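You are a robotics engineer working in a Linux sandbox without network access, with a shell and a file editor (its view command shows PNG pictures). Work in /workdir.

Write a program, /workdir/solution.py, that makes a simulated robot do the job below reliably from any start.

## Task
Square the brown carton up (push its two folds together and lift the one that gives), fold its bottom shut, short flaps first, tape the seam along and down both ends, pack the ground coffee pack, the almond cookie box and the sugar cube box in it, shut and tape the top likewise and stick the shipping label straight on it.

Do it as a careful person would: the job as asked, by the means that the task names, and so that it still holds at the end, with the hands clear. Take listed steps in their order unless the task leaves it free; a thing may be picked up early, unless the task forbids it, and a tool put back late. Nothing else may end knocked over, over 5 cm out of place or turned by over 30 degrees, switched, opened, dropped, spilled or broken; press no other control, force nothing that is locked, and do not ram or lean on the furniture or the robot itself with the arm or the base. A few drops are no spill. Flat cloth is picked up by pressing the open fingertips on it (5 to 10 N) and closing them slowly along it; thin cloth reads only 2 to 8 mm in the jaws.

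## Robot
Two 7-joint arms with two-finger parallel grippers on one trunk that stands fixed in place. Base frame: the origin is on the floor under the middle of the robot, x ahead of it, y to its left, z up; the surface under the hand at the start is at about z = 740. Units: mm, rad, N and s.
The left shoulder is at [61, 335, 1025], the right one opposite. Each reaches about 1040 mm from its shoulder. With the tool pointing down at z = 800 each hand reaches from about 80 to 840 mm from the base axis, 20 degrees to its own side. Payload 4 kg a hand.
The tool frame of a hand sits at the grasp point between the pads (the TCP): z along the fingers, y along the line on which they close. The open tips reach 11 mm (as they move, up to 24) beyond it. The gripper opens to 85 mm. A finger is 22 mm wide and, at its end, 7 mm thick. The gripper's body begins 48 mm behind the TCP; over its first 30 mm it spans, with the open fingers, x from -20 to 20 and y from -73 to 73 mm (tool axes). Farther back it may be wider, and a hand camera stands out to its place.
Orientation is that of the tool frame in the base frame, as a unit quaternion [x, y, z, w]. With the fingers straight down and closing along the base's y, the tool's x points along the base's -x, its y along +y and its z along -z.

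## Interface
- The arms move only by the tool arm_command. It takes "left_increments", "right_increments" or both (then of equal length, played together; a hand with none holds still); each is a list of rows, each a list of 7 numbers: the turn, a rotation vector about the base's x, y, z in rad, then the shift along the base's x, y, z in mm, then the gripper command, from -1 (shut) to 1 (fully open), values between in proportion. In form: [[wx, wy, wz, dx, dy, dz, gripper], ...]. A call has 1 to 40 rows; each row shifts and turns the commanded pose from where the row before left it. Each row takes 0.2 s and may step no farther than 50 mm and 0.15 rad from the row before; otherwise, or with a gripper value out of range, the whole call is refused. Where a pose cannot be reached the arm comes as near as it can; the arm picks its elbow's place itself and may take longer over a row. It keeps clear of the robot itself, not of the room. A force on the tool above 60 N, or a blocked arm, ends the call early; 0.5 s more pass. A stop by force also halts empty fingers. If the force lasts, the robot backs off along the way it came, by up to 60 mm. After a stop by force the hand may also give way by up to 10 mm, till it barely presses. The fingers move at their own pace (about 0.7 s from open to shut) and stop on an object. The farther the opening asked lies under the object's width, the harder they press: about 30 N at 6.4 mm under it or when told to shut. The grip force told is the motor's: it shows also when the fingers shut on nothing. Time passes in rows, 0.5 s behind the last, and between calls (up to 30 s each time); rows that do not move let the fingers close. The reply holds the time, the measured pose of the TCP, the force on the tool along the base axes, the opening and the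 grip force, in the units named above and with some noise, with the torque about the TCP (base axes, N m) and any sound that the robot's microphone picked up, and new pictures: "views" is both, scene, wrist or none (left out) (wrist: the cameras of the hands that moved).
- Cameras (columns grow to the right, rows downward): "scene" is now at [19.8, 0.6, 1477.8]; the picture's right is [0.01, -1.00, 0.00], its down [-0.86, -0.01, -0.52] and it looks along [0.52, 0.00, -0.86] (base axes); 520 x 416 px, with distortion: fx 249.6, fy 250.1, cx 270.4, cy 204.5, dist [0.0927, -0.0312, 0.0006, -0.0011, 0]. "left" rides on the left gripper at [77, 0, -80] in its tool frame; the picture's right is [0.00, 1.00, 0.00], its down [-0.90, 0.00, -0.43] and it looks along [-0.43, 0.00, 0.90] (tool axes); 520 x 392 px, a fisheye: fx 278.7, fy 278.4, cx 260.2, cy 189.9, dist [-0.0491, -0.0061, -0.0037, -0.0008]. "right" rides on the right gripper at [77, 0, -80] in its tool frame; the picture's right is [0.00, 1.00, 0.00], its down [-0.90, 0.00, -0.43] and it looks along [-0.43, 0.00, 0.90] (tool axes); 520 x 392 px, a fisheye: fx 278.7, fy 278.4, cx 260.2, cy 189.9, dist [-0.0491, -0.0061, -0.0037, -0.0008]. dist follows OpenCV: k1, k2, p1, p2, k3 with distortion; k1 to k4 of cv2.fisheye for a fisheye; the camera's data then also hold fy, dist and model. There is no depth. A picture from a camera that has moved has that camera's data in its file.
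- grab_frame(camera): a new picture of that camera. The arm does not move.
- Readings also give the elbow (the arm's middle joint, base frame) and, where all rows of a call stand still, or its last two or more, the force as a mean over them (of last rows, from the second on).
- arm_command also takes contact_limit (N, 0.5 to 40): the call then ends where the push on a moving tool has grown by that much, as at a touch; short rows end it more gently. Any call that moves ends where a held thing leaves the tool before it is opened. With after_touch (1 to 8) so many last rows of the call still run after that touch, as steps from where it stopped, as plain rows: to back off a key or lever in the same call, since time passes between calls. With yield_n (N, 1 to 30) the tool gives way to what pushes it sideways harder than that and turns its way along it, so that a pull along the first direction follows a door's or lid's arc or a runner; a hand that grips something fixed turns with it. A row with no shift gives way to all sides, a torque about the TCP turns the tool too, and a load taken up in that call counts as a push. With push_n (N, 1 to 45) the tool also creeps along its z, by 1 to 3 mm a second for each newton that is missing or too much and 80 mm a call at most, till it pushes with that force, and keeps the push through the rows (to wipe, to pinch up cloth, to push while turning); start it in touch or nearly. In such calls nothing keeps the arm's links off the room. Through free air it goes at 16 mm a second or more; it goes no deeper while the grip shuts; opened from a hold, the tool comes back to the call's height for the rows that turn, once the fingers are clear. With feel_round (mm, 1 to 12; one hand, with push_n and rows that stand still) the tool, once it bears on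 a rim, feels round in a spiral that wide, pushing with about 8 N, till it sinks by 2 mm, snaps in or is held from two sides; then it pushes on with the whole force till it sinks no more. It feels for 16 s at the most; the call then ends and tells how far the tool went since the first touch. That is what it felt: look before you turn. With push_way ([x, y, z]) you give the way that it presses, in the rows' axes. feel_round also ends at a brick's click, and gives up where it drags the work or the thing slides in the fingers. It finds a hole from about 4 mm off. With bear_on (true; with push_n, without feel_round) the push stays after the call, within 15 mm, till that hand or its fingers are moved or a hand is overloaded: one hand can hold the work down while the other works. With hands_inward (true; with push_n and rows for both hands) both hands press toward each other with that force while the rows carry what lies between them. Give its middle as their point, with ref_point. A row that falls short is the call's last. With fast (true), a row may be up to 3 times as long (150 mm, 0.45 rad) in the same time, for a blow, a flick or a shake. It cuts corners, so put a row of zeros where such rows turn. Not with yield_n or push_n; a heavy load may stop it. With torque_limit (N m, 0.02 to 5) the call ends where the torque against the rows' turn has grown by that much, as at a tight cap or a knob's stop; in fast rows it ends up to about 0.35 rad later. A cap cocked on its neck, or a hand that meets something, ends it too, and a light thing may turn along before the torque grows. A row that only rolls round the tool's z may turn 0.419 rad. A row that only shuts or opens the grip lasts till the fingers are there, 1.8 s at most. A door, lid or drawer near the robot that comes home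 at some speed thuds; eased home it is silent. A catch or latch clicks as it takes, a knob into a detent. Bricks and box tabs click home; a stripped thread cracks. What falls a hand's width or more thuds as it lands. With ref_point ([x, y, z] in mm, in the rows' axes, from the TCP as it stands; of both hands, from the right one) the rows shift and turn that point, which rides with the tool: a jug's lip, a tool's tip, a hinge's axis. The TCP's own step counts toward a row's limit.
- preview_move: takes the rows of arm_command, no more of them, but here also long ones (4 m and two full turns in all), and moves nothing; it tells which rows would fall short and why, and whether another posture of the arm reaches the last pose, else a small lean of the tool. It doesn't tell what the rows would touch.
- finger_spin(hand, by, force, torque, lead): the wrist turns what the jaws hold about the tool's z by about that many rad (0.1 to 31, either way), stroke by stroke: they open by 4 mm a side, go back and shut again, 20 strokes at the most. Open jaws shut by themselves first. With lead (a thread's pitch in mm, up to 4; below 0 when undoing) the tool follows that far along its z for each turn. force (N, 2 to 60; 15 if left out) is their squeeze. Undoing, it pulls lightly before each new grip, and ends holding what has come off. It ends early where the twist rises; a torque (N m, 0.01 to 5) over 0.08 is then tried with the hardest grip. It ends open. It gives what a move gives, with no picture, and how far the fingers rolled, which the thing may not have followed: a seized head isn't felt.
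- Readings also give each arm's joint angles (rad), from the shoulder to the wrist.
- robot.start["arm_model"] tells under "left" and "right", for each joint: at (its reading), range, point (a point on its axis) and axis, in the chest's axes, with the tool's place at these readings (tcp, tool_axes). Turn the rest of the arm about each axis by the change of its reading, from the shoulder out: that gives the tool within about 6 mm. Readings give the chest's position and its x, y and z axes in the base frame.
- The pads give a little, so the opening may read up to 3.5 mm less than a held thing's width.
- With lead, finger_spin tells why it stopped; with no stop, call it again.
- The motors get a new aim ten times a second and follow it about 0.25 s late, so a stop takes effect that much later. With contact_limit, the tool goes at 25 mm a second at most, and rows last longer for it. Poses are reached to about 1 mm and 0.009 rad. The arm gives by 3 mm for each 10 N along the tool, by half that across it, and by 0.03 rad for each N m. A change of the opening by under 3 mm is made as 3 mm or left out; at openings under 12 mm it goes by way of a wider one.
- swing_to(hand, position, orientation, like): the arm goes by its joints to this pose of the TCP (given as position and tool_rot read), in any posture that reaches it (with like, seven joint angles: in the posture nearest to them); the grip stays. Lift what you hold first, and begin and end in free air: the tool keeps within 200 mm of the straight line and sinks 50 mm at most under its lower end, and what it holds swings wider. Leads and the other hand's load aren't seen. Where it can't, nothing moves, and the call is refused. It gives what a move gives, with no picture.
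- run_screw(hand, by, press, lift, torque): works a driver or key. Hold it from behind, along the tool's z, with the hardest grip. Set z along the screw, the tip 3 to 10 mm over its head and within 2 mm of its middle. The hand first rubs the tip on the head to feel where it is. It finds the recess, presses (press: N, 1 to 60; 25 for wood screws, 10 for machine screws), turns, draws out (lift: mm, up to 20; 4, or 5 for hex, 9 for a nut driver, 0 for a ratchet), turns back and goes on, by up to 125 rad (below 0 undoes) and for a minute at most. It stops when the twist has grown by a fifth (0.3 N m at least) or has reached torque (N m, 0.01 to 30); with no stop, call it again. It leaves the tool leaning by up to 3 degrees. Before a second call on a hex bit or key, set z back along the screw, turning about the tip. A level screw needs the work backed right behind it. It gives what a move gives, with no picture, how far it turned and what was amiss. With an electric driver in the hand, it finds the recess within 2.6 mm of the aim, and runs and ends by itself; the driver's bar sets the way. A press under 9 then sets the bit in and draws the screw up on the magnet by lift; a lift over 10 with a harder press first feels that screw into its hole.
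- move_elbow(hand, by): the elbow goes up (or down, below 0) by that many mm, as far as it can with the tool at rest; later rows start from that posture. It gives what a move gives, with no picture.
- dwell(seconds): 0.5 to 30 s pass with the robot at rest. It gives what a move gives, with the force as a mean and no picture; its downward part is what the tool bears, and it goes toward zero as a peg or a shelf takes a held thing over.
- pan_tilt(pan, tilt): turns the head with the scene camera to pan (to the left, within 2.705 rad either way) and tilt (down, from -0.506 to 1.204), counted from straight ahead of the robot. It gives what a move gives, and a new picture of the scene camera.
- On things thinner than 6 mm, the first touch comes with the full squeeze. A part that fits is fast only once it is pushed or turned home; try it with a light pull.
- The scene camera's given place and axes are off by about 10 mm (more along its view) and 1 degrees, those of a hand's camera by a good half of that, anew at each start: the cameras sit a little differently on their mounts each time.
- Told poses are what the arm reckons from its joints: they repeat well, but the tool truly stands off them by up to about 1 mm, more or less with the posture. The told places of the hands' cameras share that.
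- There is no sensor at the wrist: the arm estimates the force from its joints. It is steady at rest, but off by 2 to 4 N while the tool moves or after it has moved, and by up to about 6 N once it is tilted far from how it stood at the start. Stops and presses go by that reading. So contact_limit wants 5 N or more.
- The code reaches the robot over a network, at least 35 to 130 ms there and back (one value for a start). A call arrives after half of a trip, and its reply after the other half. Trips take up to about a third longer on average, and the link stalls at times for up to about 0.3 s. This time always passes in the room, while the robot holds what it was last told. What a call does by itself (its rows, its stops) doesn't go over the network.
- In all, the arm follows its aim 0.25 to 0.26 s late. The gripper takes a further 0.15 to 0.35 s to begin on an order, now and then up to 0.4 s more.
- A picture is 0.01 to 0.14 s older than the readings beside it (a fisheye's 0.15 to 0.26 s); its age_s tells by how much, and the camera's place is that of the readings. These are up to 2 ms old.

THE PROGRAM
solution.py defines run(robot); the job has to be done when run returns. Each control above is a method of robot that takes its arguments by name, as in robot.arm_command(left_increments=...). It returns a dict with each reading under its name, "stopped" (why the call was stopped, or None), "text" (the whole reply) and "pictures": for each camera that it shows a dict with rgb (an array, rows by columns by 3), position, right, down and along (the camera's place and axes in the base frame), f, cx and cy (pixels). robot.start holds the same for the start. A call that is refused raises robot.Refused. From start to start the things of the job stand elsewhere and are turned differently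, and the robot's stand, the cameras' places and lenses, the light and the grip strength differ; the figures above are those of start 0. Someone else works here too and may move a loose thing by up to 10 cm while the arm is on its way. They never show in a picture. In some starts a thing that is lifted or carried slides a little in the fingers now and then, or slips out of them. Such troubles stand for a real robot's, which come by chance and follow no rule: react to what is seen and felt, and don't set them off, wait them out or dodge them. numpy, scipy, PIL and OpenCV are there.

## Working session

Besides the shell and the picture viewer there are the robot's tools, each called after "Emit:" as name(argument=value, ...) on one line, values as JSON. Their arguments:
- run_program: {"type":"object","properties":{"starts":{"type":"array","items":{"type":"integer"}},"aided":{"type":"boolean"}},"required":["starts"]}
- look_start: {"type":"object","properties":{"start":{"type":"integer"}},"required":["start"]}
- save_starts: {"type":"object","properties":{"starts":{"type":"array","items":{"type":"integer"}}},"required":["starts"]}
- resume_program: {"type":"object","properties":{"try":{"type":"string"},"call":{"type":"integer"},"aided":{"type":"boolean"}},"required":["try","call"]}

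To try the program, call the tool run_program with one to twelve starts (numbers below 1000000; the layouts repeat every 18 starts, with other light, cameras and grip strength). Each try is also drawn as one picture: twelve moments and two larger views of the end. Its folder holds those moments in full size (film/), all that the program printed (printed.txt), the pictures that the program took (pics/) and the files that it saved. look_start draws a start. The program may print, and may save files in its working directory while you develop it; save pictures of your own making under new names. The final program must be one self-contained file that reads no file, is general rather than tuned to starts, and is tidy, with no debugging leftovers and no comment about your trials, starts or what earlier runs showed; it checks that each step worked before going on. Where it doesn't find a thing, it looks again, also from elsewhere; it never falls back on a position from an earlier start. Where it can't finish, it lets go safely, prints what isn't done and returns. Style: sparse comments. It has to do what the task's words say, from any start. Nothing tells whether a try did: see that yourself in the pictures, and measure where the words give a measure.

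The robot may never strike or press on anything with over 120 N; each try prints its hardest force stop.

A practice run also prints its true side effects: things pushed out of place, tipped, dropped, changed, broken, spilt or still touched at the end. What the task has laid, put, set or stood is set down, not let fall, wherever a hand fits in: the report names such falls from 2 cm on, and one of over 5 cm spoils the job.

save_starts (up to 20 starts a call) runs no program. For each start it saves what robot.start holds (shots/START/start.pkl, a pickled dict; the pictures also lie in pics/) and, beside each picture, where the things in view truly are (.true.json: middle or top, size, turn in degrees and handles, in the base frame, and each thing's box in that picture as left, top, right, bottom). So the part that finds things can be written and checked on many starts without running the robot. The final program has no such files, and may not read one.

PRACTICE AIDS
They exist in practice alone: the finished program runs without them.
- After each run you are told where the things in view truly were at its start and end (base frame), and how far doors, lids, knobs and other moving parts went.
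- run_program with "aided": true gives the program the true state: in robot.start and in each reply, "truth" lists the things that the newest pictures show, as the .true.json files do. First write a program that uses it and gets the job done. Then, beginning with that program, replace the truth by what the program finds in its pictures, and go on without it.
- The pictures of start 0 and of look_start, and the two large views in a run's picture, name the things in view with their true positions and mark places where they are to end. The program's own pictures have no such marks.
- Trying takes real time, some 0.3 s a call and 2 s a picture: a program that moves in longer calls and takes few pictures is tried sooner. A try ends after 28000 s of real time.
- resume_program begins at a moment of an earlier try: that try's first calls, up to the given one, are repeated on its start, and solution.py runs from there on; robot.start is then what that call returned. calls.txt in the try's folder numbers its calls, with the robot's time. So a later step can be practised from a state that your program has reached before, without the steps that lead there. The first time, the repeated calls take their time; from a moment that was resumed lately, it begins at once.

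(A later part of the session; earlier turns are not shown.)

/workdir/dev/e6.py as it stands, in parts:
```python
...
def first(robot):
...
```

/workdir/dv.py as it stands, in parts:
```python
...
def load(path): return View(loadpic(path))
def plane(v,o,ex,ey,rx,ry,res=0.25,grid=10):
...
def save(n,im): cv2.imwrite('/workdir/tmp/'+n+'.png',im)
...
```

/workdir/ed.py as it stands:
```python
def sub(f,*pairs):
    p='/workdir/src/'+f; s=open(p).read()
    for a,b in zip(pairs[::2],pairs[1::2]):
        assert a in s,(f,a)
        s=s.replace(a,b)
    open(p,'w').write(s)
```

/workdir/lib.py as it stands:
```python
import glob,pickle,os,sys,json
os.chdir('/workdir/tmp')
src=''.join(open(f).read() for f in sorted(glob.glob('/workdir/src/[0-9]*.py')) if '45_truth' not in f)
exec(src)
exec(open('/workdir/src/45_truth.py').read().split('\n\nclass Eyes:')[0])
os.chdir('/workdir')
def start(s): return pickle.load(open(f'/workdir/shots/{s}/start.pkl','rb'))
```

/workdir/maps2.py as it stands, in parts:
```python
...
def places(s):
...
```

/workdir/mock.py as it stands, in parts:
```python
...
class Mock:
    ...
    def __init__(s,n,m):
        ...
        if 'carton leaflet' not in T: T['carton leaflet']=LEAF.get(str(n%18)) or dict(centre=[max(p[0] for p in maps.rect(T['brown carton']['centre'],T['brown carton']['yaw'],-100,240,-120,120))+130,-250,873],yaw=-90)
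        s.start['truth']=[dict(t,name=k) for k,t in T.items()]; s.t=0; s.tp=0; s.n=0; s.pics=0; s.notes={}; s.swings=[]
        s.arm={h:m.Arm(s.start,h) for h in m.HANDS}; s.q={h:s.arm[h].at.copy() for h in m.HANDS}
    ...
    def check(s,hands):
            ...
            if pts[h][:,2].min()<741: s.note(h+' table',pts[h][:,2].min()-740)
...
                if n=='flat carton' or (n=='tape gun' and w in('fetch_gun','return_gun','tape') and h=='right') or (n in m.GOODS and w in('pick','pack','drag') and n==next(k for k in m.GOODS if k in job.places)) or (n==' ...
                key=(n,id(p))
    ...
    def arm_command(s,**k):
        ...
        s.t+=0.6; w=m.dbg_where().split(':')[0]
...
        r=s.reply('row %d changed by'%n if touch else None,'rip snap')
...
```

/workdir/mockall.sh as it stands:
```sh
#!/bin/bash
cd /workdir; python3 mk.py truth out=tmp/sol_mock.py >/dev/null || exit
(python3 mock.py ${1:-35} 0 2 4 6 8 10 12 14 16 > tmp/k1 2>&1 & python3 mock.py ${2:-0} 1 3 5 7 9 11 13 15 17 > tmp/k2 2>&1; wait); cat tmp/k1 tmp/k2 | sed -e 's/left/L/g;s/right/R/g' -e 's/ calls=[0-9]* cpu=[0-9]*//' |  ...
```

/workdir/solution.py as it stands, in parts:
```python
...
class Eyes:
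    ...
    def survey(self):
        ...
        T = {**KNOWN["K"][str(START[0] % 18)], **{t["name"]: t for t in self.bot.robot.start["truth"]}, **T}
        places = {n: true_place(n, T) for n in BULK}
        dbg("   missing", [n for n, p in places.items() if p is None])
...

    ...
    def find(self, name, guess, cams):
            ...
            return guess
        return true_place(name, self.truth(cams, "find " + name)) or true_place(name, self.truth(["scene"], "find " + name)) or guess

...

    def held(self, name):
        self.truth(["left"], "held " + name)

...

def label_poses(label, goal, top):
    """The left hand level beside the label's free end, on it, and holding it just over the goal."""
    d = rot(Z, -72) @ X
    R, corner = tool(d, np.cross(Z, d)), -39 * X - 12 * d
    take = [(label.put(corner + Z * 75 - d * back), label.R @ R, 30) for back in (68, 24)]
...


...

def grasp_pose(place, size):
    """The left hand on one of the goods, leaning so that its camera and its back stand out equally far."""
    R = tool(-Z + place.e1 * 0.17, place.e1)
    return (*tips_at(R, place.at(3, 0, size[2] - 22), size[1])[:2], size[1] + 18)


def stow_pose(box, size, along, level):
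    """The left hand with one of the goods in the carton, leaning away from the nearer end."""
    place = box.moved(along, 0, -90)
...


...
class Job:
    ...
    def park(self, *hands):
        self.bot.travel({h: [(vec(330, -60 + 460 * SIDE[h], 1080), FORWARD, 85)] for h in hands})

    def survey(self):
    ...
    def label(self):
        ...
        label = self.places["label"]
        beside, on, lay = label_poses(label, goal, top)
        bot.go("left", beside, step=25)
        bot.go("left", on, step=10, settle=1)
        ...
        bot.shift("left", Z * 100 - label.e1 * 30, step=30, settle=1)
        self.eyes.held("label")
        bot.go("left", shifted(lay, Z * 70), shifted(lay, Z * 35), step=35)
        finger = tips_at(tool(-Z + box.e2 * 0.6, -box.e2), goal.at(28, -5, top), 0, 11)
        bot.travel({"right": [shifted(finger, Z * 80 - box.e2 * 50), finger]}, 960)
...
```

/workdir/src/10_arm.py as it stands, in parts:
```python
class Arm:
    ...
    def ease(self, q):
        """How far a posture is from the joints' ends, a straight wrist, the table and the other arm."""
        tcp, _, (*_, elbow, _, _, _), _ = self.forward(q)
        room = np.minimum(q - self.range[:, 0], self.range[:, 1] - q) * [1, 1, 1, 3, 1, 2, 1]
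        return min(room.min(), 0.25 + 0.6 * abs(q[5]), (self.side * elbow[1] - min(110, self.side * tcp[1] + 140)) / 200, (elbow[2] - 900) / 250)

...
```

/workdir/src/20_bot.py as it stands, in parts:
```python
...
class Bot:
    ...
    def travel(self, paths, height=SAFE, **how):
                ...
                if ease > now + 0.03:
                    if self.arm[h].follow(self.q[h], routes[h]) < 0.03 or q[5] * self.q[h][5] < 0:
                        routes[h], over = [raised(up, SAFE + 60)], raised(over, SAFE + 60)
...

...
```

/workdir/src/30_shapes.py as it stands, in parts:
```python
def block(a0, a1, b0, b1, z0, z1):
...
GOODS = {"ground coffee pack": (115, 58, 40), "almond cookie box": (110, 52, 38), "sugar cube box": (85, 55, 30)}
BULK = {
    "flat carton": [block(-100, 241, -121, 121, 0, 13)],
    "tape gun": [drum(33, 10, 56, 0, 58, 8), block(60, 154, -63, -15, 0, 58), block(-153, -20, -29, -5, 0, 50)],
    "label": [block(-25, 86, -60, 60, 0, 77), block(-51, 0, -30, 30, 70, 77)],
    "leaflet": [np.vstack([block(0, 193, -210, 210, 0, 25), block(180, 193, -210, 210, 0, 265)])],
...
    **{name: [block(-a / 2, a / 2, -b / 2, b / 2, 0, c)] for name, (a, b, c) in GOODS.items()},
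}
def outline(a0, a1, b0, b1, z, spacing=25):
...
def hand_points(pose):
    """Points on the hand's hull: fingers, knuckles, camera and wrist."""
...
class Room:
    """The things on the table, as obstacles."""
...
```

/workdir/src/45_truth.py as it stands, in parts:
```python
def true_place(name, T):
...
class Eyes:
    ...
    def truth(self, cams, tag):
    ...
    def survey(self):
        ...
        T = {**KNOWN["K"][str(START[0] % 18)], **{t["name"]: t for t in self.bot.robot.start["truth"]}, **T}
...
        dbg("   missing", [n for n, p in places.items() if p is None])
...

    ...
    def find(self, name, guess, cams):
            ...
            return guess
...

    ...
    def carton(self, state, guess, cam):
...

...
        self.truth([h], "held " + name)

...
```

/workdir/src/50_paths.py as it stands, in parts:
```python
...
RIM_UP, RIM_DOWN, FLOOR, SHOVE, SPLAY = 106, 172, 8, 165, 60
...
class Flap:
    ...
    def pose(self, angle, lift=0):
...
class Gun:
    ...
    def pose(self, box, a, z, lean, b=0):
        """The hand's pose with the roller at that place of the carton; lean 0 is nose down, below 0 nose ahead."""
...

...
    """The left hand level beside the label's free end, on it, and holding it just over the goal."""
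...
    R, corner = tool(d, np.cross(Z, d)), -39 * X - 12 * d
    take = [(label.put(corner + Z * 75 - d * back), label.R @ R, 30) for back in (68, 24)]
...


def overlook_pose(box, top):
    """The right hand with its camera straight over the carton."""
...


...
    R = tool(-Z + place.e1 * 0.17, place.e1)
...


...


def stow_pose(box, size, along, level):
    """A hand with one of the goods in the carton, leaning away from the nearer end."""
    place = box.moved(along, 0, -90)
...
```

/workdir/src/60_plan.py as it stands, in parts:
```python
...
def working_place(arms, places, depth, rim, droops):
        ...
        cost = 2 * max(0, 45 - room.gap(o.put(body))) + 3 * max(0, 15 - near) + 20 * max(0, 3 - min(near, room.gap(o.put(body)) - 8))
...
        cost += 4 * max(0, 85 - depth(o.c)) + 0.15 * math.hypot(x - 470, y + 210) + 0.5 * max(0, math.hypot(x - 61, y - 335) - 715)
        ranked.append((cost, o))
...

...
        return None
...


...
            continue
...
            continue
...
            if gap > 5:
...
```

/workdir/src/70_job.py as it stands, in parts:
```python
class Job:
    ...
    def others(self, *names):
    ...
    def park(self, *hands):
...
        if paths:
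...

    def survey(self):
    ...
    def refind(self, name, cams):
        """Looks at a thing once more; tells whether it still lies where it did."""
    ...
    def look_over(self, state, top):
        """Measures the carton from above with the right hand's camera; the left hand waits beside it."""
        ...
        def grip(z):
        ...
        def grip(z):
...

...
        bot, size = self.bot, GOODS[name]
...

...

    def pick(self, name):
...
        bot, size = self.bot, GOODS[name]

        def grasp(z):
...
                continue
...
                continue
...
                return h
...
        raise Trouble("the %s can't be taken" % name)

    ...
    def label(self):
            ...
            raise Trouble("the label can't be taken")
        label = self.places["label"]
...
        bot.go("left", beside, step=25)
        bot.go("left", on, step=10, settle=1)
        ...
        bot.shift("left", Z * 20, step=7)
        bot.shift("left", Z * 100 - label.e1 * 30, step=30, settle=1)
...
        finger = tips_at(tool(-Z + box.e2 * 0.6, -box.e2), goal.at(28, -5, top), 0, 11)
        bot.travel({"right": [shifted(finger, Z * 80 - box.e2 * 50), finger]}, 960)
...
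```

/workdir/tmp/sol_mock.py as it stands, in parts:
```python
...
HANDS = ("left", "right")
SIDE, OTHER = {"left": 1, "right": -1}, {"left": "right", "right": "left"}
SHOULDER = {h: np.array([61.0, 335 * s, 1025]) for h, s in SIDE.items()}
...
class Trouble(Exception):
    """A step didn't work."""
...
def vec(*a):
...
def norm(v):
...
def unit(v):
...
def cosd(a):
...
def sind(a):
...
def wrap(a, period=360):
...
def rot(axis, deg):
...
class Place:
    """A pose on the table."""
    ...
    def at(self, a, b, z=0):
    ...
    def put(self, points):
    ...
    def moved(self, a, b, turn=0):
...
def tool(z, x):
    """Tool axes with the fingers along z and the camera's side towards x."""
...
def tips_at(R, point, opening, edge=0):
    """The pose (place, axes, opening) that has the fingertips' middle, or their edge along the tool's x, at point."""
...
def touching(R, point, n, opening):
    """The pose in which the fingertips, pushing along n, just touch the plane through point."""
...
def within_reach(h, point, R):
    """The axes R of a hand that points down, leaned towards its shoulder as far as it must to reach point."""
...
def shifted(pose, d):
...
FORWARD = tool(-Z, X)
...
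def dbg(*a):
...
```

View /workdir/tmp/m.png

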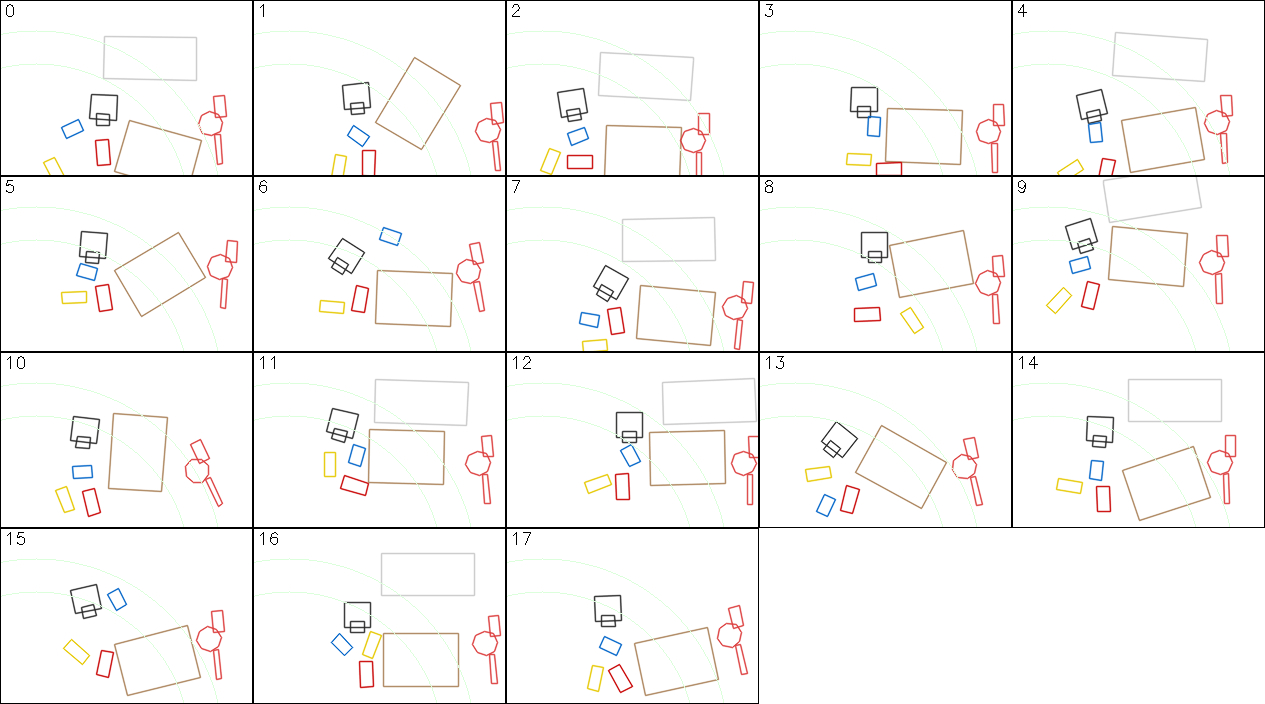

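```bash
cd /workdir; python3 - <<'E'
from ed import sub
sub('30_shapes.py','''    **{name: [block''','''    "open carton": [np.vstack([block(-104, 104, -74, 74, 0, 178), block(-104, 104, -128, 128, 150, 165)])],
    **{name: [block''')
sub('50_paths.py','''def label_poses(label, goal, top):
    """The left hand level beside the label's free end, on it, and holding it just over the goal."""
    d = rot(Z, -72) @ X
''','''def label_poses(label, goal, top, angle):
    """The left hand level beside the label's free end, on it, and holding it just over the goal."""
    d = rot(Z, -angle) @ X
''','''def grasp_pose(place, size):
    """The left hand on one of the goods, leaning so that its camera and its back stand out equally far."""
    R = tool(-Z + place.e1 * 0.17, place.e1)
    return (*tips_at(R, place.at(3, 0, size[2] - 22), size[1])[:2], size[1] + 18)
''','''def grasp_pose(place, size, lift=0):
    """A hand on one of the goods, leaning so that its camera and its back stand out equally far."""
    R = tool(-Z + place.e1 * 0.17, place.e1)
    return (*tips_at(R, place.at(3, 0, size[2] - 22 + lift), size[1])[:2], size[1] + 18)


def drag_pose(R, place, size, lift):
    return touching(R, place.at(0, 0, size[2] + lift), -Z, 0)
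''','"""The left hand with one of the goods in the carton','"""A hand with one of the goods in the carton')
s=open('src/60_plan.py').read()
s+='''

def grasping(arms, room, place, size):
    """The hand, and the thing's place turned to suit it, for taking one of the goods and lifting it; None if it lies badly."""
    a, b, _ = vec(*size) / 2
    if room.gap(place.put(np.vstack([outline(-a, a, -b, b, z) for z in (72, 110, 150, 175)]))) < 8:
        return None
    options = []
    for h, turned in itertools.product(HANDS, (place, place.moved(0, 0, 180))):
        path = [grasp_pose(turned, size, z) for z in (200, 130, 65, 0)]
        away = norm((path[0][0] - path[0][1][:, 2] * 270 - SHOULDER[h]) * (1, 1, 0))
        if away < 700 and room.gap(np.vstack([hand_points(p) for p in path])) > 6:
            options.append((away + abs(roll_of(h, path[0][1]) + 50 * SIDE[h]) + 150 * (h == "right"), h, turned, path))
    return next(((h, turned) for _, h, turned, path in sorted(options, key=lambda o: o[0]) if arms[h].best(path)[0] > 0.08), None)


def dragging(arms, room, depth, place, size):
    """The hand, its axes and the shift with which one of the goods can be dragged to where it can be taken."""
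    body = outline(-size[0] / 2, size[0] / 2, -size[1] / 2, size[1] / 2, 12)
    least = min(8, room.gap(place.put(body)) - 1)
    for length, heading in itertools.product((30, 55, 80, 110, 150), (180, 150, 210, 120, 240, 90, 270, 60, 300, 30, 330, 0)):
        d = vec(cosd(heading), sind(heading), 0) * length
        goal = Place(*(place.c + d)[:2], place.yaw)
        if depth(goal.c) < min(depth(place.c), 10) or min(room.gap(place.put(body) + d * k) for k in (0.25, 0.5, 0.75, 1)) < least:
            continue
        if not grasping(arms, room, goal, size) or not grasping(arms, room, Place(*(goal.c - unit(d) * 12)[:2], place.yaw), size):
            continue
        options = []
        for h, roll, lean in itertools.product(HANDS, (0, -45, 45, -90, 90), (0 * X, X, -X, Y, -Y)):
            R = within_reach(h, place.at(0, 0, 130), tool(-Z + lean * 0.45, rolled(h, roll)[:, 0]))
            path = [drag_pose(R, p, size, z) for p, z in ((place, 150), (place, 70), (place, 0), (goal, 0), (goal, 70), (goal, 150))]
            gap = min(room.gap(np.vstack([hand_points(p) for p in path])), 20)
            if gap > 5:
                options.append((norm(place.c - SHOULDER[h]) / 10 + 15 * norm(lean) + abs(roll) / 10 - 2 * gap, h, R, path))
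        for _, h, R, path in sorted(options, key=lambda o: o[0])[:6]:
            if arms[h].best(path)[0] > 0.08:
                return h, R, d
    raise Trouble("one of the goods is out of reach")
'''
s=s.replace('''        cost += 4 * max(0, 85 - depth(o.c))''','''        cost += 0.3 * max(0, 110 - room.gap(o.put(body))) * (rim == RIM_UP)
        cost += 4 * max(0, 85 - depth(o.c))''')
open('src/60_plan.py','w').write(s)
s=open('src/70_job.py').read()
a=s.index('    def pick('); b=s.index('        label = self.places["label"]')
new='''    def drag(self, name, room):
        bot, size = self.bot, GOODS[name]
        h, R, d = dragging(bot.arm, room, self.depth, self.places[name], size)
        dbg("   drag", name, h, d)

        def over(z):
            return drag_pose(R, self.places[name], size, z)
        self.park(OTHER[h])
        bot.travel({h: [over(90), over(0), shifted(over(0), d), shifted(over(150), d)]}, 990, settle=1)
        if self.refind(name, [h]):
            bot.go(h, over(15), step=30)
            if bot.go(h, over(-8), step=4, touch=5):
                bot.go(h, shifted(bot.pose(h), -Z * 3), shifted(bot.pose(h), d - Z * 3), step=8, settle=1)
                self.places[name] = Place(*(self.places[name].c + d)[:2], self.places[name].yaw)
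            bot.shift(h, Z * 110, settle=1)
            self.refind(name, [h])

    def pick(self, name):
        """Takes one of the goods and tells with which hand; one that lies badly is dragged to a better place first."""
        bot, size = self.bot, GOODS[name]

        def grasp(z):
            return grasp_pose(self.places[name], size, z)
        for _ in range(8):
            room = Room({**self.others(name), "open carton": self.box})
            choice = grasping(bot.arm, room, self.places[name], size)
            if not choice:
                self.drag(name, room)
                continue
            h, self.places[name] = choice
            self.park(OTHER[h])
            bot.travel({h: [grasp(85), grasp(0), grasp(200)]}, 990, settle=1)
            if not self.refind(name, [h]):
                continue
            bot.go(h, grasp(35))
            if not bot.go(h, grasp(0), step=8, touch=10) and abs(bot.jaws(h, size[1] - 8) + 1.5 - size[1]) < 5:
                bot.go(h, (*grasp(215)[:2], bot.grip[h]), step=35, settle=1, carrying=True)
                return h
            bot.jaws(h, size[1] + 18)
        raise Trouble("the %s can't be taken" % name)

    def pack(self):
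        bot = self.bot
        for name, along, level in (("ground coffee pack", 36, FLOOR), ("almond cookie box", -36, FLOOR), ("sugar cube box", 31, FLOOR + 40)):
            size, h = GOODS[name], self.pick(name)
            self.eyes.held(h, name)
            p, R, _ = stow_pose(self.box, size, along, level)
            held = bot.grip[h]
            bot.travel({h: [(p + Z * (200 - level), R, held), (p, R, held)]}, 965, carrying=True)
            bot.go(h, (p + Z * 14, R, held), step=20, carrying=True)
            bot.go(h, (p - Z * 3, R, held), step=4, touch=6)
            dbg_peek(bot, "stowed", h)
            bot.jaws(h, size[1] + 12)
            bot.shift(h, Z * (200 - level), step=30, settle=1)
            del self.places[name]
            self.eyes.carton("open", self.box, h)

    def label(self):
        """Takes the label by its free end, holds it to a long flap while the other hand sticks it, then presses it all over."""
        bot = self.bot
        self.look_over("shut", RIM_UP + 4)
        self.park("right")
        box, goal, top = self.box, self.box.moved(0, 38), RIM_UP + 4

        def ways(angle):
            beside, on, lay = label_poses(self.places["label"], goal, top, angle)
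            return [shifted(beside, Z * 50), beside, on, shifted(on, Z * 120)], [shifted(lay, Z * 35), lay, shifted(lay, -box.e1 * 40)]
        for _ in range(4):
            angle = max((72, 56, 40, 24), key=lambda a: min(0.2, *(bot.arm["left"].best(way)[0] for way in ways(a))))
            dbg("   label angle", angle)
            bot.travel({"left": ways(angle)[0]}, 960, settle=1)
            if self.refind("label", ["left"]):
                break
        else:
            raise Trouble("the label can't be taken")
'''
s=s[:a]+new+s[b:]
s=s.replace('''        beside, on, lay = label_poses(label, goal, top)
        bot.go("left", beside''','''        beside, on, lay = label_poses(label, goal, top, angle)
        bot.go("left", beside''').replace('self.eyes.held("label")','self.eyes.held("left", "label")').replace('''        bot.go("left", shifted(lay, Z * 70), shifted(lay, Z * 35), step=35)
''','''        bot.travel({"left": ways(angle)[1]}, 930, step=35)
''').replace('''        self.bot.travel({h: [(vec(330, -60 + 460 * SIDE[h], 1080), FORWARD, 85)] for h in hands})
''','''        spots = {h: vec(330, -60 + 460 * SIDE[h], 1080) for h in hands}
        paths = {h: [(p, FORWARD, 85)] for h, p in spots.items() if norm(p - self.bot.p[h]) > 10}
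        if paths:
            self.bot.travel(paths)
''')
open('src/70_job.py','w').write(s)
sub('45_truth.py','def held(self, name):\n        self.truth(["left"]','def held(self, h, name):\n        self.truth([h]','places = {n: true_place(n, T) for n in BULK}','places = {n: true_place(n, T) for n in BULK if n != "open carton"}',
'''        return true_place(name, self.truth(cams, "find " + name)) or true_place(name, self.truth(["scene"], "find " + name)) or guess''',
'''        p = true_place(name, self.truth(cams, "find " + name)) or true_place(name, self.truth(["scene"], "find " + name)) or guess
        return p.moved(0, 0, 180 * round(wrap(guess.yaw - p.yaw) / 180))''')
s=open('mock.py').read()
s=s.replace("or (n in m.GOODS and w in('pick','pack'))","or (n in m.GOODS and w in('pick','pack','drag') and n==next(k for k in m.GOODS if k in job.places))").replace("for n,p in job.places.items():\n                if n=='flat","for n,p in [*job.places.items()]+[('open carton',job.box)]*(w in('pick','drag') and s.t-s.tp>0):\n                if n=='flat").replace("s.t=0;","s.t=0; s.tp=0;").replace("touch=k.get('contact_limit') in (6,8) and w in('square','tape')","touch=k.get('contact_limit') in (6,8) and w in('square','tape') or w=='drag' and 'contact_limit' in k")
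open('mock.py','w').write(s)
E
sed -n 70,90p mock.py; ./mockall.sh | cut -c1-190
```

```text
    def dwell(s,seconds): s.t+=seconds; return s.reply()
    def __getattr__(s,n): return lambda **k: s.reply()
if __name__=='__main__':
    for n in map(int,sys.argv[2:]):
        os.makedirs(f'/workdir/tmp/mock{n}',exist_ok=True); os.chdir(f'/workdir/tmp/mock{n}'); t=time.time()
        sp=importlib.util.spec_from_file_location('sol','/workdir/tmp/sol_mock.py'); m=importlib.util.module_from_spec(sp); sp.loader.exec_module(m)
        r=Mock(n,m); m.run(r); print('start %d t=%.0f calls=%d cpu=%.0f'%(n,r.t,r.n,time.time()-t),' '.join(r.swings),'\n    ','; '.join('%s %s %.0f'%(*k,v) for k,v in list(r.notes.items())[:5]),flush=True)
Traceback (most recent call last):
  File "/workdir/mock.py", line 76, in <module>
    r=Mock(n,m); m.run(r); print('start %d t=%.0f calls=%d cpu=%.0f'%(n,r.t,r.n,time.time()-t),' '.join(r.swings),'\n    ','; '.join('%s %s %.0f'%(*k,v) for k,v in list(r.notes.items())[:5])
                 ~~~~~^^^
  File "/workdir/tmp/sol_mock.py", line 1349, in run
    step()
    ~~~~^^
  File "/workdir/tmp/sol_mock.py", line 1270, in pack
    size, h = GOODS[name], self.pick(name)
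                           ~~~~~~~~~^^^^^^
  File "/workdir/tmp/sol_mock.py", line 1256, in pick
    self.park(OTHER[h])
    ~~~~~~~~~^^^^^^^^^^
  File "/workdir/tmp/sol_mock.py", line 944, in park
    self.bot.travel(paths)
    ~~~~~~~~~~~~~~~^^^^^^^
  File "/workdir/tmp/sol_mock.py", line 483, in travel
    self.play({h: ([] if swings else routes[h]) + [paths[h][0]] for h in paths}, **how)
    ~~~~~~~~~^^^^^^^^^^^^^^^^^^^^^^^^^^^^^^^^^^^^^^^^^^^^^^^^^^^^^^^^^^^^^^^^^^^^^^^^^^
  File "/workdir/tmp/sol_mock.py", line 405, in play
    reply = self.robot.arm_command(**args)
  File "/workdir/tmp/sol_mock.py", line 146, in call
    return getattr(self.robot, name)(**k)
           ~~~~~~~~~~~~~~~~~~~~~~~~~^^^^^
  File "/workdir/mock.py", line 58, in arm_command
    s.check(hs)
    ~~~~~~~^^^^
  File "/workdir/mock.py", line 39, in check
    for n,p in [*job.places.items()]+[('open carton',job.box)]*(w in('pick','drag') and s.t-s.tp>0):
                                     ~~~~~~~~~~~~~~~~~~~~~~~~~^^~~~~~~~~~~~~~~~~~~~~~~~~~~~~~~~~~~~
TypeError: can't multiply sequence by non-int of type 'numpy.bool'
Traceback (most recent call last):
  File "/workdir/mock.py", line 76, in <module>
    r=Mock(n,m); m.run(r); print('start %d t=%.0f calls=%d cpu=%.0f'%(n,r.t,r.n,time.time()-t),' '.join(r.swings),'\n    ','; '.join('%s %s %.0f'%(*k,v) for k,v in list(r.notes.items())[:5])
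                 ~~~~~^^^
  File "/workdir/tmp/sol_mock.py", line 1349, in run
    step()
    ~~~~^^
  File "/workdir/tmp/sol_mock.py", line 1270, in pack
    size, h = GOODS[name], self.pick(name)
                           ~~~~~~~~~^^^^^^
  File "/workdir/tmp/sol_mock.py", line 1256, in pick
    self.park(OTHER[h])
    ~~~~~~~~~^^^^^^^^^^
  File "/workdir/tmp/sol_mock.py", line 944, in park
    self.bot.travel(paths)
    ~~~~~~~~~~~~~~~^^^^^^^
  File "/workdir/tmp/sol_mock.py", line 483, in travel
    self.play({h: ([] if swings else routes[h]) + [paths[h][0]] for h in paths}, **how)
    ~~~~~~~~~^^^^^^^^^^^^^^^^^^^^^^^^^^^^^^^^^^^^^^^^^^^^^^^^^^^^^^^^^^^^^^^^^^^^^^^^^^
  File "/workdir/tmp/sol_mock.py", line 405, in play
    reply = self.robot.arm_command(**args)
  File "/workdir/tmp/sol_mock.py", line 146, in call
    return getattr(self.robot, name)(**k)
           ~~~~~~~~~~~~~~~~~~~~~~~~~^^^^^
  File "/workdir/mock.py", line 58, in arm_command
    s.check(hs)
    ~~~~~~~^^^^
  File "/workdir/mock.py", line 39, in check
    for n,p in [*job.places.items()]+[('open carton',job.box)]*(w in('pick','drag') and s.t-s.tp>0):
                                     ~~~~~~~~~~~~~~~~~~~~~~~~~^^~~~~~~~~~~~~~~~~~~~~~~~~~~~~~~~~~~~
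TypeError: can't multiply sequence by non-int of type 'numpy.bool'
```

```bash
cd /workdir; sed -i "s/ and s.t-s.tp>0)/)/" mock.py; time ./mockall.sh | cut -c1-190; grep -h "drag\|label angle" tmp/mock*/log.txt | grep -v "^#" | sort | uniq -c
```

```text
start 0 t=546 stanR2 carrL!2 stanR1 shutL!3 retuR0 spreL!3 labeL!3 labeL5 
     stand:1068 hands 18; carry:1064 R limit [6] 0; stand:1072 R UNR [6] -7; label:1309 L UNR [4] -20; label:1320 L UNR [7] -0
start 2 t=564 survL3 slidL1 flipL!2 carrR2 carrL0 spreL!2 pickL3 shutL1 labeL2 labeL!3 
     carry:1064 L limit [4] 0; label:1320 L limit [6] 0; label:1320 L limit [4] 0
start 4 t=537 carrL1 shutL!3 spreL!3 pickL1 labeL0 labeL4 
Stopped: one of the goods is out of reach. Not done: packing, folding the top, taping the top, labelling.
start 6 t=278 survR3 spreL!3 spreL1 
Stopped: one of the goods is out of reach. Not done: packing, folding the top, taping the top, labelling.
start 8 t=327 carrL1 stanR2 shutR2 spreL!3 
     slide:992 L almond cookie box -5; slide:993 L almond cookie box 2; carry:1048 R UNR [1 6] -183; carry:1049 R UNR [1 6] -169; carry:1052 R UNR [1 6] -148
start 10 t=532 spreL!3 carrL1 spreL!2 labeL3 labeL5 
     spread:1083 L limit [6] 0; label:1296 L UNR [4] -6
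start 12 t=511 survR3 carrL1 carrL0 shutL0 
     pick:1260 L open carton 2; pick:1261 L open carton 0; pick:1262 L open carton -0
start 14 t=533 carrL0 stanR2 shutL!3 spreL!3 shutL0 labeL3 labeL4 
     carry:1048 R UNR [1 6] -114; carry:1049 R UNR [1 6] -106; carry:1052 R UNR [1 6] -86; carry:1059 R UNR [1 6] -76; carry:1059 R limit [6] 0
start 16 t=504 survR3 carrL1 carrL0 labeL!4 
     label:1320 L UNR [7] -0
start 1 t=508 survR3 carrL1 tapeR2 retuR1 labeL!3 
     label:1320 L limit [5] 0
start 3 t=562 shutL!3 tapeR4 retuR1 spreL!3 dragL2 labeL!3 labeL5 
     label:1320 L UNR [7] -0
start 5 t=519 spreL!3 tapeR1 carrR1 spreL2 pickL1 labeL1 
start 7 t=535 survR3 carrL1 tapeR1 carrR1 carrL0 spreL2 pickL1 shutL0 retuR0 labeL2 labeL3 
     label:1320 L UNR [7] -0
start 9 t=497 tapeR1 carrR1 carrL1 spreL1 
start 11 t=530 shutL!3 tapeR2 retuR0 carrR1 spreL!3 shutL0 labeL2 labeL4 
     label:1320 L limit [5] 0
start 13 t=502 tapeR2 carrR1 spreL!2 shutL0 labeL2 labeL3 
Stopped: one of the goods is out of reach. Not done: packing, folding the top, taping the top, labelling.
start 15 t=324 carrL1 tapeR1 carrR1 carrL0 spreL!2 
     square:1015 R tape gun 4; square:1022 R tape gun 4
start 17 t=539 survR3 carrL1 tapeR2 retuR1 carrR1 carrL1 spreL!2 tapeR1 labeL!3 labeL4 
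     label:1320 L UNR [7] -0
      1    drag ground coffee pack left [27.5  47.63  0.  ]
      1    drag ground coffee pack right [-30.   0.   0.]
      3    drag sugar cube box left [-30.   0.   0.]
      1    drag sugar cube box left [-55.   0.   0.]
      1    drag sugar cube box right [-30.   0.   0.]
      1    label angle 24
     10    label angle 56
      4    label angle 72
      3 FAILED one of the goods is out of reach | run:1349 pack:1270 pick:1253 drag:1228 dragging:927
real	1m5.077s
user	2m3.657s
sys	0m3.133s
```

```bash
cd /workdir; grep -A14 "^== 5" tmp/mock14/log.txt | cut -c1-170;  grep -A12 "label angle" tmp/mock0/log.txt | cut -c1-150 | grep -v "^        q" ; grep -A40 "label angle" tmp/mock0/log.txt | grep -B3 -A6 posture | tail -10 | cut -c1-150
```

```text
== 5 turning the carton over  call 89 t=228 box 470 -210 19.0
#90 flip:1075 t=232 |l 430,60,1031 F0,0,0 w85 |r 437,-221,1057 F0,0,0 w85 heard=rip snap
        q -0.07,0.71,-1.34,1.42,0.69,1.54,-1.23 e330,358,1347 g0 | -0.85,0.40,-1.53,1.75,0.50,1.21,-0.44 e157,-458,1414 g0
   try 470 -210 23 cost 0 ease 0.50
#91 carry:1048 t=236 |l 424,-77,920 F0,0,0 w60 |r 516,-343,920 F0,0,0 w60 heard=rip snap
        q 0.02,0.61,-0.82,2.09,0.20,-0.07,-2.69 e299,333,1372 g0 | -0.82,1.02,-0.91,1.31,0.03,1.43,-1.17 e296,-596,1250 g0
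#92 carry:1049 t=238 |l 432,-99,860 F0,0,0 w60 |r 508,-321,860 F0,0,0 w60 heard=rip snap
        q 0.18,0.75,-0.65,2.08,0.20,-0.23,-2.65 e339,286,1337 g0 | -0.80,1.09,-0.88,1.42,0.07,1.27,-1.15 e311,-602,1226 g0
#93 carry:1052 t=241 |l 444,-134,860 F0,12,0 w60 |r 496,-286,860 F0,-12,0 w60 heard=rip snap
        q 0.27,0.77,-0.61,1.98,0.16,-0.18,-2.66 e342,259,1330 g0 | -0.78,1.06,-0.90,1.51,0.05,1.18,-1.19 e313,-592,1235 g0
   squeeze 11.3 at -6
#94 carry:1059 t=249 |l 462,-66,1002 F0,12,0 w60 |r 486,-232,1002 F0,-12,0 w60 heard=rip snap
        q 0.19,0.67,-0.13,1.64,1.99,-1.19,-1.68 e317,287,1355 g0 | -0.71,1.50,-1.82,1.22,0.48,1.72,0.60 e369,-614,1059 g0
#95 carry:1059 t=253 |l 439,-136,842 F0,12,0 w60 |r 501,-284,842 F0,-12,0 w60 heard=rip snap
        q 0.75,0.69,0.03,2.04,0.81,-0.45,-0.44 e261,151,1349 g0 | -0.83,1.71,-1.85,1.45,0.97,1.63,1.27 e331,-648,974 g0
   label angle 56
   posture left -0.08 -> 0.05 [-0.8   1.34 -0.9   2.51 -2.16  0.89  2.38]
#192 label:1296 t=474 |l 430,40,1000 F0,0,0 w85 |r 330,-520,1080 F0,0,0 w85 heard=rip snap
#193 label:1296 t=477 |l 451,101,960 F0,0,0 w30 |r 330,-520,1080 F0,0,0 w85 heard=rip snap
#194 label:1296 t=487 |l 451,101,960 F0,0,0 w30 |r 330,-520,1080 F0,0,0 w85
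#195 label:1296 t=488 |l 451,101,865 F0,0,0 w30 |r 330,-520,1080 F0,0,0 w85 heard=rip snap
#196 label:1303 t=489 |l 451,101,815 F0,0,0 w30 |r 330,-520,1080 F0,0,0 w85 heard=rip snap
#197 label:1304 t=491 |l 474,63,815 F0,0,0 w30 |r 330,-520,1080 F0,0,0 w85 heard=rip snap
        q -0.69,1.69,-0.76,2.28,-2.02,0.90,2.50 e379,600,978 g0 | -0.82,0.06,-0.22,1.69,0.01,1.39,0.60 e71,-350,1445 g0
#200 label:1307 t=495 |l 444,64,935 F0,0,0 w0 |r 330,-520,1080 F0,0,0 w85 heard=rip snap
        q -0.67,1.47,-0.88,2.52,-2.28,0.99,2.57 e384,595,1072 g0 | -0.82,0.06,-0.22,1.69,0.01,1.39,0.60 e71,-350,1445 g0
   posture left -1.00 -> 0.31 [ 0.75  1.07 -0.9   2.15  2.45  1.69  2.24]
#202 label:1309 t=497 |l 444,64,1090 F0,0,0 w0 |r 330,-520,1080 F0,0,0 w85 heard=rip snap
        q -0.83,0.98,-1.33,2.53,-2.58,0.79,2.22 e287,592,1263 g0 | -0.82,0.06,-0.22,1.69,0.01,1.39,0.60 e71,-350,1445 g0
#203 label:1309 t=512 |l 381,-189,1090 F0,0,0 w0 |r 330,-520,1080 F0,0,0 w85
        q 0.59,0.69,-1.14,2.05,2.16,1.42,2.53 e284,190,1352 g0 | -0.82,0.06,-0.22,1.69,0.01,1.39,0.60 e71,-350,1445 g0
#204 label:1309 t=514 |l 381,-189,901 F0,0,0 w0 |r 330,-520,1080 F0,0,0 w85 heard=rip snap
        q 0.78,1.13,-0.84,2.14,2.50,1.72,2.19 e334,68,1209 g0 | -0.82,0.06,-0.22,1.69,0.01,1.39,0.60 e71,-350,1445 g0
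```

```bash
cd /workdir; grep -A16 "^== 2" tmp/mock14/log.txt | cut -c1-150 | sed 's/heard.*//'; grep -A20 "^== 2" tmp/mock0/log.txt | cut -c1-150 | sed 's/heard.*//' | tail -14
```

```text
== 2 standing it bottom up  call 22 t=57 box 424 -117 6.0
#23 stand:1068 t=61 |l 430,153,1000 F0,0,0 w85 |r 389,-121,1089 F0,0,0 w85 
        q -0.01,0.35,-0.62,1.66,0.22,1.20,-0.66 e201,337,1421 g0 | -1.76,-0.12,-2.24,1.65,-0.02,1.23,-0.38 e55,-274,1442 g0
   try 470 -210 19 cost 0 ease 0.39
   posture left 0.00 -> 0.30 [-0.22  0.75 -0.3   2.29 -1.66  1.36  1.47]
#24 carry:1048 t=61 |l 430,153,1030 F0,0,0 w85 |r 389,-121,1089 F0,0,0 w85 
        q -0.01,0.33,-0.63,1.59,0.20,1.29,-0.64 e191,338,1425 g0 | -1.76,-0.12,-2.24,1.65,-0.02,1.23,-0.38 e55,-274,1442 g0
#25 carry:1048 t=64 |l 430,153,1030 F0,0,0 w85 |r 438,-255,1030 F0,0,0 w60 
        q -0.01,0.33,-0.63,1.59,0.20,1.29,-0.64 e191,338,1425 g0 | -3.05,-0.94,-2.50,1.78,-1.06,2.04,1.45 e399,-283,1270 g0
#26 carry:1048 t=67 |l 409,20,1030 F0,0,0 w60 |r 438,-255,1030 F0,0,0 w60 
        q -0.46,0.85,-0.65,2.28,-1.63,1.09,1.49 e339,474,1305 g0 | -3.05,-0.94,-2.50,1.78,-1.06,2.04,1.45 e399,-283,1270 g0
#27 carry:1048 t=69 |l 409,20,1030 F0,0,0 w60 |r 438,-255,1030 F0,0,0 w60
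        q -0.22,0.75,-0.30,2.29,-1.66,1.36,1.47 e338,397,1334 g0 | -3.05,-0.94,-2.50,1.78,-1.06,2.04,1.45 e399,-283,1270 g0
#28 carry:1048 t=70 |l 409,20,956 F0,0,0 w60 |r 438,-255,956 F0,0,0 w60 
        q -0.19,0.98,-0.26,2.27,-1.65,1.36,1.67 e401,402,1261 g0 | -3.05,-1.12,-2.49,1.75,-1.08,2.04,1.59 e437,-280,1205 g0
#29 carry:1049 t=72 |l 412,-3,896 F0,0,0 w60 |r 436,-232,896 F0,0,0 w60 
        q -0.13,1.16,-0.26,2.20,-1.70,1.35,1.80 e442,386,1193 g0 | -3.05,-1.25,-2.51,1.75,-1.15,2.04,1.66 e458,-278,1154 g0
        q 0.11,0.41,-0.62,1.58,0.25,1.23,-0.78 e223,318,1413 g0 | -0.49,-0.26,-0.90,1.85,-0.13,1.27,-0.38 e-44,-283,1430 g0
#26 stand:1068 t=68 |l 430,105,1000 F0,0,0 w85 |r 306,-165,1089 F0,0,0 w85 
        q 0.11,0.41,-0.62,1.58,0.25,1.23,-0.78 e223,318,1413 g0 | -0.49,-0.26,-0.90,1.85,-0.13,1.27,-0.38 e-44,-283,1430 g0
   try 470 -210 19 cost 0 ease 0.39
   posture left -1.00 -> 0.13 [-0.06  0.74 -0.3   2.39 -1.73  1.37  1.57]
#27 carry:1048 t=69 |l 430,105,1030 F0,0,0 w85 |r 306,-165,1089 F0,0,0 w85 
        q 0.11,0.38,-0.63,1.51,0.23,1.32,-0.76 e214,320,1417 g0 | -0.49,-0.26,-0.90,1.85,-0.13,1.27,-0.38 e-44,-283,1430 g0
#28 carry:1048 t=72 |l 430,105,1030 F0,0,0 w85 |r 341,-303,1030 F0,0,0 w60 
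        q 0.11,0.38,-0.63,1.51,0.23,1.32,-0.76 e214,320,1417 g0 | -0.74,0.77,0.07,2.03,-0.82,1.84,1.36 e273,-532,1326 g0
#29 carry:1048 t=75 |l 341,-27,1030 F0,0,0 w60 |r 341,-303,1030 F0,0,0 w60 
        q -0.62,1.80,-1.74,2.37,-1.01,-0.32,1.07 e387,579,935 g0 | -0.74,0.77,0.07,2.03,-0.82,1.84,1.36 e273,-532,1326 g0
#30 carry:1048 t=81 |l 341,-27,1030 F0,0,0 w60 |r 341,-303,1030 F0,0,0 w60
        q -0.06,0.74,-0.30,2.39,-1.73,1.37,1.57 e342,352,1337 g0 | -0.74,0.77,0.07,2.03,-0.82,1.84,1.36 e273,-532,1326 g0
#31 carry:1048 t=82 |l 341,-27,956 F0,0,0 w60 |r 341,-303,956 F0,0,0 w60 
```

```bash
cd /workdir; python3 - <<'E'
from ed import sub
sub('10_arm.py','''"""How far a posture is from the joints' ends, a straight wrist, the table and the other arm."""''','''"""How far a posture is from the joints' ends, a straight wrist or shoulder, the table and the other arm."""''',
'''        return min(room.min(), 0.25 + 0.6 * abs(q[5]), (self.side * elbow[1] - min(110, self.side * tcp[1] + 140)) / 200, (elbow[2] - 900) / 250)''',
'''        return min(room.min(), 0.25 + 0.6 * abs(q[5]), 0.04 + 0.55 * max(q[1], 0), (elbow[2] - 900) / 250,
                   (self.side * elbow[1] - min(110, self.side * tcp[1] + 140)) / 200)''')
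sub('20_bot.py','routes[h]) < 0.03 or','routes[h]) < 0.035 or')
sub('70_job.py','vec(330, -60 + 460 * SIDE[h], 1080)','vec(450, -60 + 440 * SIDE[h], 1060)',
'''            return [shifted(beside, Z * 50), beside, on, shifted(on, Z * 120)], [shifted(lay, Z * 35), lay, shifted(lay, -box.e1 * 40)]
''','''            return ([dipped(beside, 145, 35), dipped(beside, 50, 12), beside, on, shifted(on, Z * 20), dipped(on, 125, 35)],
                    [dipped(lay, 80, 20), shifted(lay, Z * 30), lay, shifted(lay, -box.e1 * 40)])
''','''            angle = max((72, 56, 40, 24), key=lambda a: min(0.2, *(bot.arm["left"].best(way)[0] for way in ways(a))))
            dbg("   label angle", angle)
            bot.travel({"left": ways(angle)[0]}, 960, settle=1)
''','''            angle = max((72, 56, 40, 24), key=lambda a: min(0.06, bot.arm["left"].best(sum(ways(a), []))[0]))
            dbg("   label angle", angle, [round(bot.arm["left"].best(sum(ways(a), []))[0], 2) for a in (72, 56, 40, 24)])
            bot.travel({"left": sum(ways(angle), [])}, 960)
            bot.go("left", ways(angle)[0][1], settle=1)
''','''        bot.shift("left", Z * 100 - label.e1 * 30, step=30, settle=1)
''','''        bot.go("left", (*shifted(dipped(on, 125, 35), -label.e1 * 20)[:2], 0), step=30, settle=1)
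''','''        bot.travel({"left": ways(angle)[1]}, 930, step=35)
''','''        bot.travel({"left": ways(angle)[1]}, 930, step=35)
        bot.go("left", ways(angle)[1][1], step=25)
''')
sub('50_paths.py','''def overlook_pose(''','''def dipped(pose, lift, angle):
    """A level hand's pose, lifted and with its fingers turned down."""
    return pose[0] + Z * lift, pose[1] @ rot(X, angle), pose[2]


def overlook_pose(''')
E
time ./mockall.sh | cut -c1-190; grep -h "drag\|label angle" tmp/mock*/log.txt | grep -v "^#" | sed 's/np.float64//g'| sort | uniq -c
```

```text
start 0 t=523 survL2 slidR1 carrR0 stanR0 spreL!2 shutL0 labeL2 
start 2 t=591 survL3 survR1 carrR1 carrL1 stanL!3 stanR0 tapeR1 carrR1 spreL!2 spreR0 pickL3 pickL1 shutL1 labeR1 labeL!2 
     label:1311 L limit [2] 0; label:1312 L limit [2] 0; label:1313 L limit [2] 0; label:1329 L limit [4] 0
start 4 t=562 survR1 survL1 stanR1 carrR1 carrL2 stanR0 shutL!3 spreL!3 labeL0 
Stopped: one of the goods is out of reach. Not done: packing, folding the top, taping the top, labelling.
start 6 t=294 survL2 survR3 carrL2 carrL1 spreL!2 
Stopped: one of the goods is out of reach. Not done: packing, folding the top, taping the top, labelling.
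start 8 t=326 carrR0 carrL0 spreR1 retuR0 carrR1 spreL!3 dragR1 
     slide:998 L almond cookie box -5; slide:999 L almond cookie box 2; pack:1281 L almond cookie box -2; pack:1282 L almond cookie box -16; pack:1284 L almond cookie box -16
start 10 t=523 stanR1 shutL!3 spreL!2 labeL1 labeL!3 
     label:1329 L limit [4] 0
start 12 t=553 survL2 survR3 carrL!3 spreR1 retuR1 carrR1 carrL1 spreL!3 spreR0 labeL2 
     pick:1266 L open carton 2; pick:1267 L open carton 0; pick:1268 L open carton -0
start 14 t=523 stanR1 carrR1 carrL0 stanR0 shutL!3 spreL!3 labeL1 
start 16 t=521 survR3 carrR0 carrL1 stanR0 carrL0 spreL!3 labeL!3 
start 1 t=512 survR2 shutL!4 tapeR1 retuR1 spreL!3 
start 3 t=590 survL2 survR4 stanR1 carrR1 carrL1 spreR1 shutL!3 retuR1 carrR0 spreL!3 pickR1 dragL0 labeL!3 
start 5 t=533 survL2 carrL2 tapeR1 carrR1 carrL1 spreL!2 labeL2 
start 7 t=536 survR3 survL1 carrR0 carrL3 stanR0 shutL!3 retuR0 spreL!3 labeL1 
start 9 t=533 survR2 carrR1 tapeR1 carrR1 carrL1 spreL!3 labeL2 
start 11 t=522 stanR1 shutL!3 tapeR1 retuR0 carrR1 spreL!3 spreR0 labeL1 
start 13 t=526 stanR1 carrR3 stanR0 tapeR0 carrR1 spreL!2 spreR0 shutL0 labeL1 
Stopped: one of the goods is out of reach. Not done: packing, folding the top, taping the top, labelling.
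start 15 t=344 carrR0 carrL0 stanR0 shutL!4 tapeR0 carrR1 spreL!3 spreR0 
     square:1021 R tape gun 4; square:1028 R tape gun 4
start 17 t=569 survL2 survR3 stanR1 carrR0 carrL2 stanR0 shutL!3 tapeR2 retuR1 carrR1 spreL!3 pickR1 labeL2 labeL!1 
      1    drag ground coffee pack left [27.5  47.63  0.  ]
      1    drag ground coffee pack right [-30.   0.   0.]
      3    drag sugar cube box left [-30.   0.   0.]
      1    drag sugar cube box left [-55.   0.   0.]
      1    drag sugar cube box right [-30.   0.   0.]
      1    label angle 56 [-1.0, (0.27), (0.1), (0.0)]
      1    label angle 72 [(0.01), (-0.08), (-0.0), (-0.12)]
      1    label angle 72 [(0.09), (0.09), (0.06), -1.0]
      1    label angle 72 [(0.09), (0.09), -1.0, -1.0]
      1    label angle 72 [(0.13), -1.0, -1.0, -1.0]
      1    label angle 72 [(0.17), (0.03), -1.0, -1.0]
      1    label angle 72 [(0.21), (0.09), (0.11), (0.07)]
      1    label angle 72 [(0.25), (0.18), (0.06), -1.0]
      1    label angle 72 [(0.28), (0.05), -1.0, -1.0]
      1    label angle 72 [(0.29), (0.06), (0.09), (0.04)]
      1    label angle 72 [(0.29), (0.35), (0.02), (0.07)]
      1    label angle 72 [(0.29), (0.44), (0.13), (0.05)]
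      1    label angle 72 [(0.34), (0.04), (0.05), -1.0]
      1    label angle 72 [(0.4), (0.12), (0.05), (0.04)]
      1    label angle 72 [-1.0, -1.0, -1.0, -1.0]
      3 FAILED one of the goods is out of reach | run:1358 pack:1276 pick:1259 drag:1234 dragging:933
real	1m17.339s
user	2m13.468s
sys	0m3.387s
```

```bash
cd /workdir; for s in 8 6 15 12 3; do echo "-- $s"; grep "try\|^== [27]\|drag \|FAIL" tmp/mock$s/log.txt | grep -v "^#" | cut -c1-90 | tr '\n' ';' | sed 's/   / /g'; echo; done; python3 - <<'E'
exec(open('/workdir/maps2.py').read().split("if __name__")[0])
for s in (8,6,15,12):
    P=places(s); print(s,{n.split()[0]:(int(p.c[0]),int(p.c[1]),int(p.yaw)) for n,p in P.items()})
E
```

```text
-- 8
 try 442 -204 -84 cost 50 ease 0.50; try 442 -204 -84 cost 1 ease 0.50;== 2 standing it bottom up  call 24 t=62 box 443 -210 6.0; try 420 -200 26 cost 58 ease 0.26; try 420 -200 30 cost 76 ease 0.48;== 7 packing  call 114 t=290 box 420 -200 29.8; drag ground coffee pack left [27.5  47.63  0.  ];FAILED one of the goods is out of reach | run:1358 pack:1276 pick:1259 drag:1234 dragging:;
-- 6
 try 474 -180 -90 cost 31 ease 0.50; try 474 -180 -90 cost 0 ease 0.50;== 2 standing it bottom up  call 26 t=74 box 474 -185 0.0; try 510 -220 14 cost 65 ease 0.38; try 490 -180 24 cost 151 ease 0.50;== 7 packing  call 109 t=294 box 490 -180 24.3;FAILED one of the goods is out of reach | run:1358 pack:1276 pick:1259 drag:1234 dragging:;
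-- 15
 try 419 -157 -84 cost 74 ease 0.50; try 419 -157 -84 cost 41 ease 0.50;== 2 standing it bottom up  call 22 t=58 box 419 -163 6.0; try 470 -210 19 cost 0 ease 0.39; try 450 -210 16 cost 16 ease 0.50;== 7 packing  call 116 t=299 box 450 -210 16.0;FAILED one of the goods is out of reach | run:1358 pack:1276 pick:1259 drag:1234 dragging:;
-- 12
 try 501 -234 -84 cost 21 ease 0.50; try 501 -234 -84 cost 1 ease 0.50;== 2 standing it bottom up  call 26 t=73 box 501 -240 6.0; try 460 -260 13 cost 8 ease 0.39; try 460 -270 16 cost 32 ease 0.50;== 7 packing  call 116 t=311 box 460 -270 15.9; drag ground coffee pack right [-30. 0. 0.];
-- 3
 try 432 -204 -108 cost 30 ease 0.50; try 432 -204 -108 cost 11 ease 0.50;== 2 standing it bottom up  call 27 t=81 box 430 -210 -18.0; try 420 -250 19 cost 10 ease 0.39; try 400 -290 9 cost 27 ease 0.50;== 7 packing  call 124 t=336 box 400 -290 9.4; drag sugar cube box right [-30. 0. 0.];
8 {'flat': (636, -215, -79), 'tape': (531, -554, 3), 'label': (706, -26, 0), 'ground': (421, 8, -88), 'almond': (393, -197, 33), 'sugar': (568, 13, -75)}
6 {'flat': (496, -160, -92), 'tape': (586, -496, 10), 'label': (662, 91, -33), 'ground': (489, 13, 170), 'almond': (454, 139, -95), 'sugar': (775, -126, 72)}
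15 {'flat': (429, -149, -76), 'tape': (514, -463, 6), 'label': (697, 102, 13), 'ground': (433, 23, -11), 'almond': (487, 151, -131), 'sugar': (725, -33, -152)}
12 {'flat': (567, -254, -89), 'tape': (511, -591, 1), 'label': (688, -61, 0), 'leaflet': (728, -427, 2), 'ground': (437, -29, 3), 'almond': (452, 82, 110), 'sugar': (578, -66, -154)}
```

```bash
cd /workdir; python3 - <<'E'
from dv import *
ims=[]
for s in (8,6,15,12,3,2):
    v=load(f'shots/{s}/pics/000_scene'); im=plane(v,[0,0,740],[0,-1,0],[1,0,0],(-600,800),(150,1050),3.3,0)
    for y in range(-700,600,100): cv2.line(im,(int((600-y)/3.3),0),(int((600-y)/3.3),6 if y else 20),(0,255,0))
    for x in range(200,1050,100): cv2.line(im,(0,int((1050-x)/3.3)),(6 if x!=500 else 20,int((1050-x)/3.3)),(0,255,0))
    cv2.putText(im,str(s),(25,20),0,0.6,(0,255,255),2); ims.append(im)
save('m',np.vstack([np.hstack(ims[:3]),np.hstack(ims[3:])]))
E
```

```text
(no output)
```

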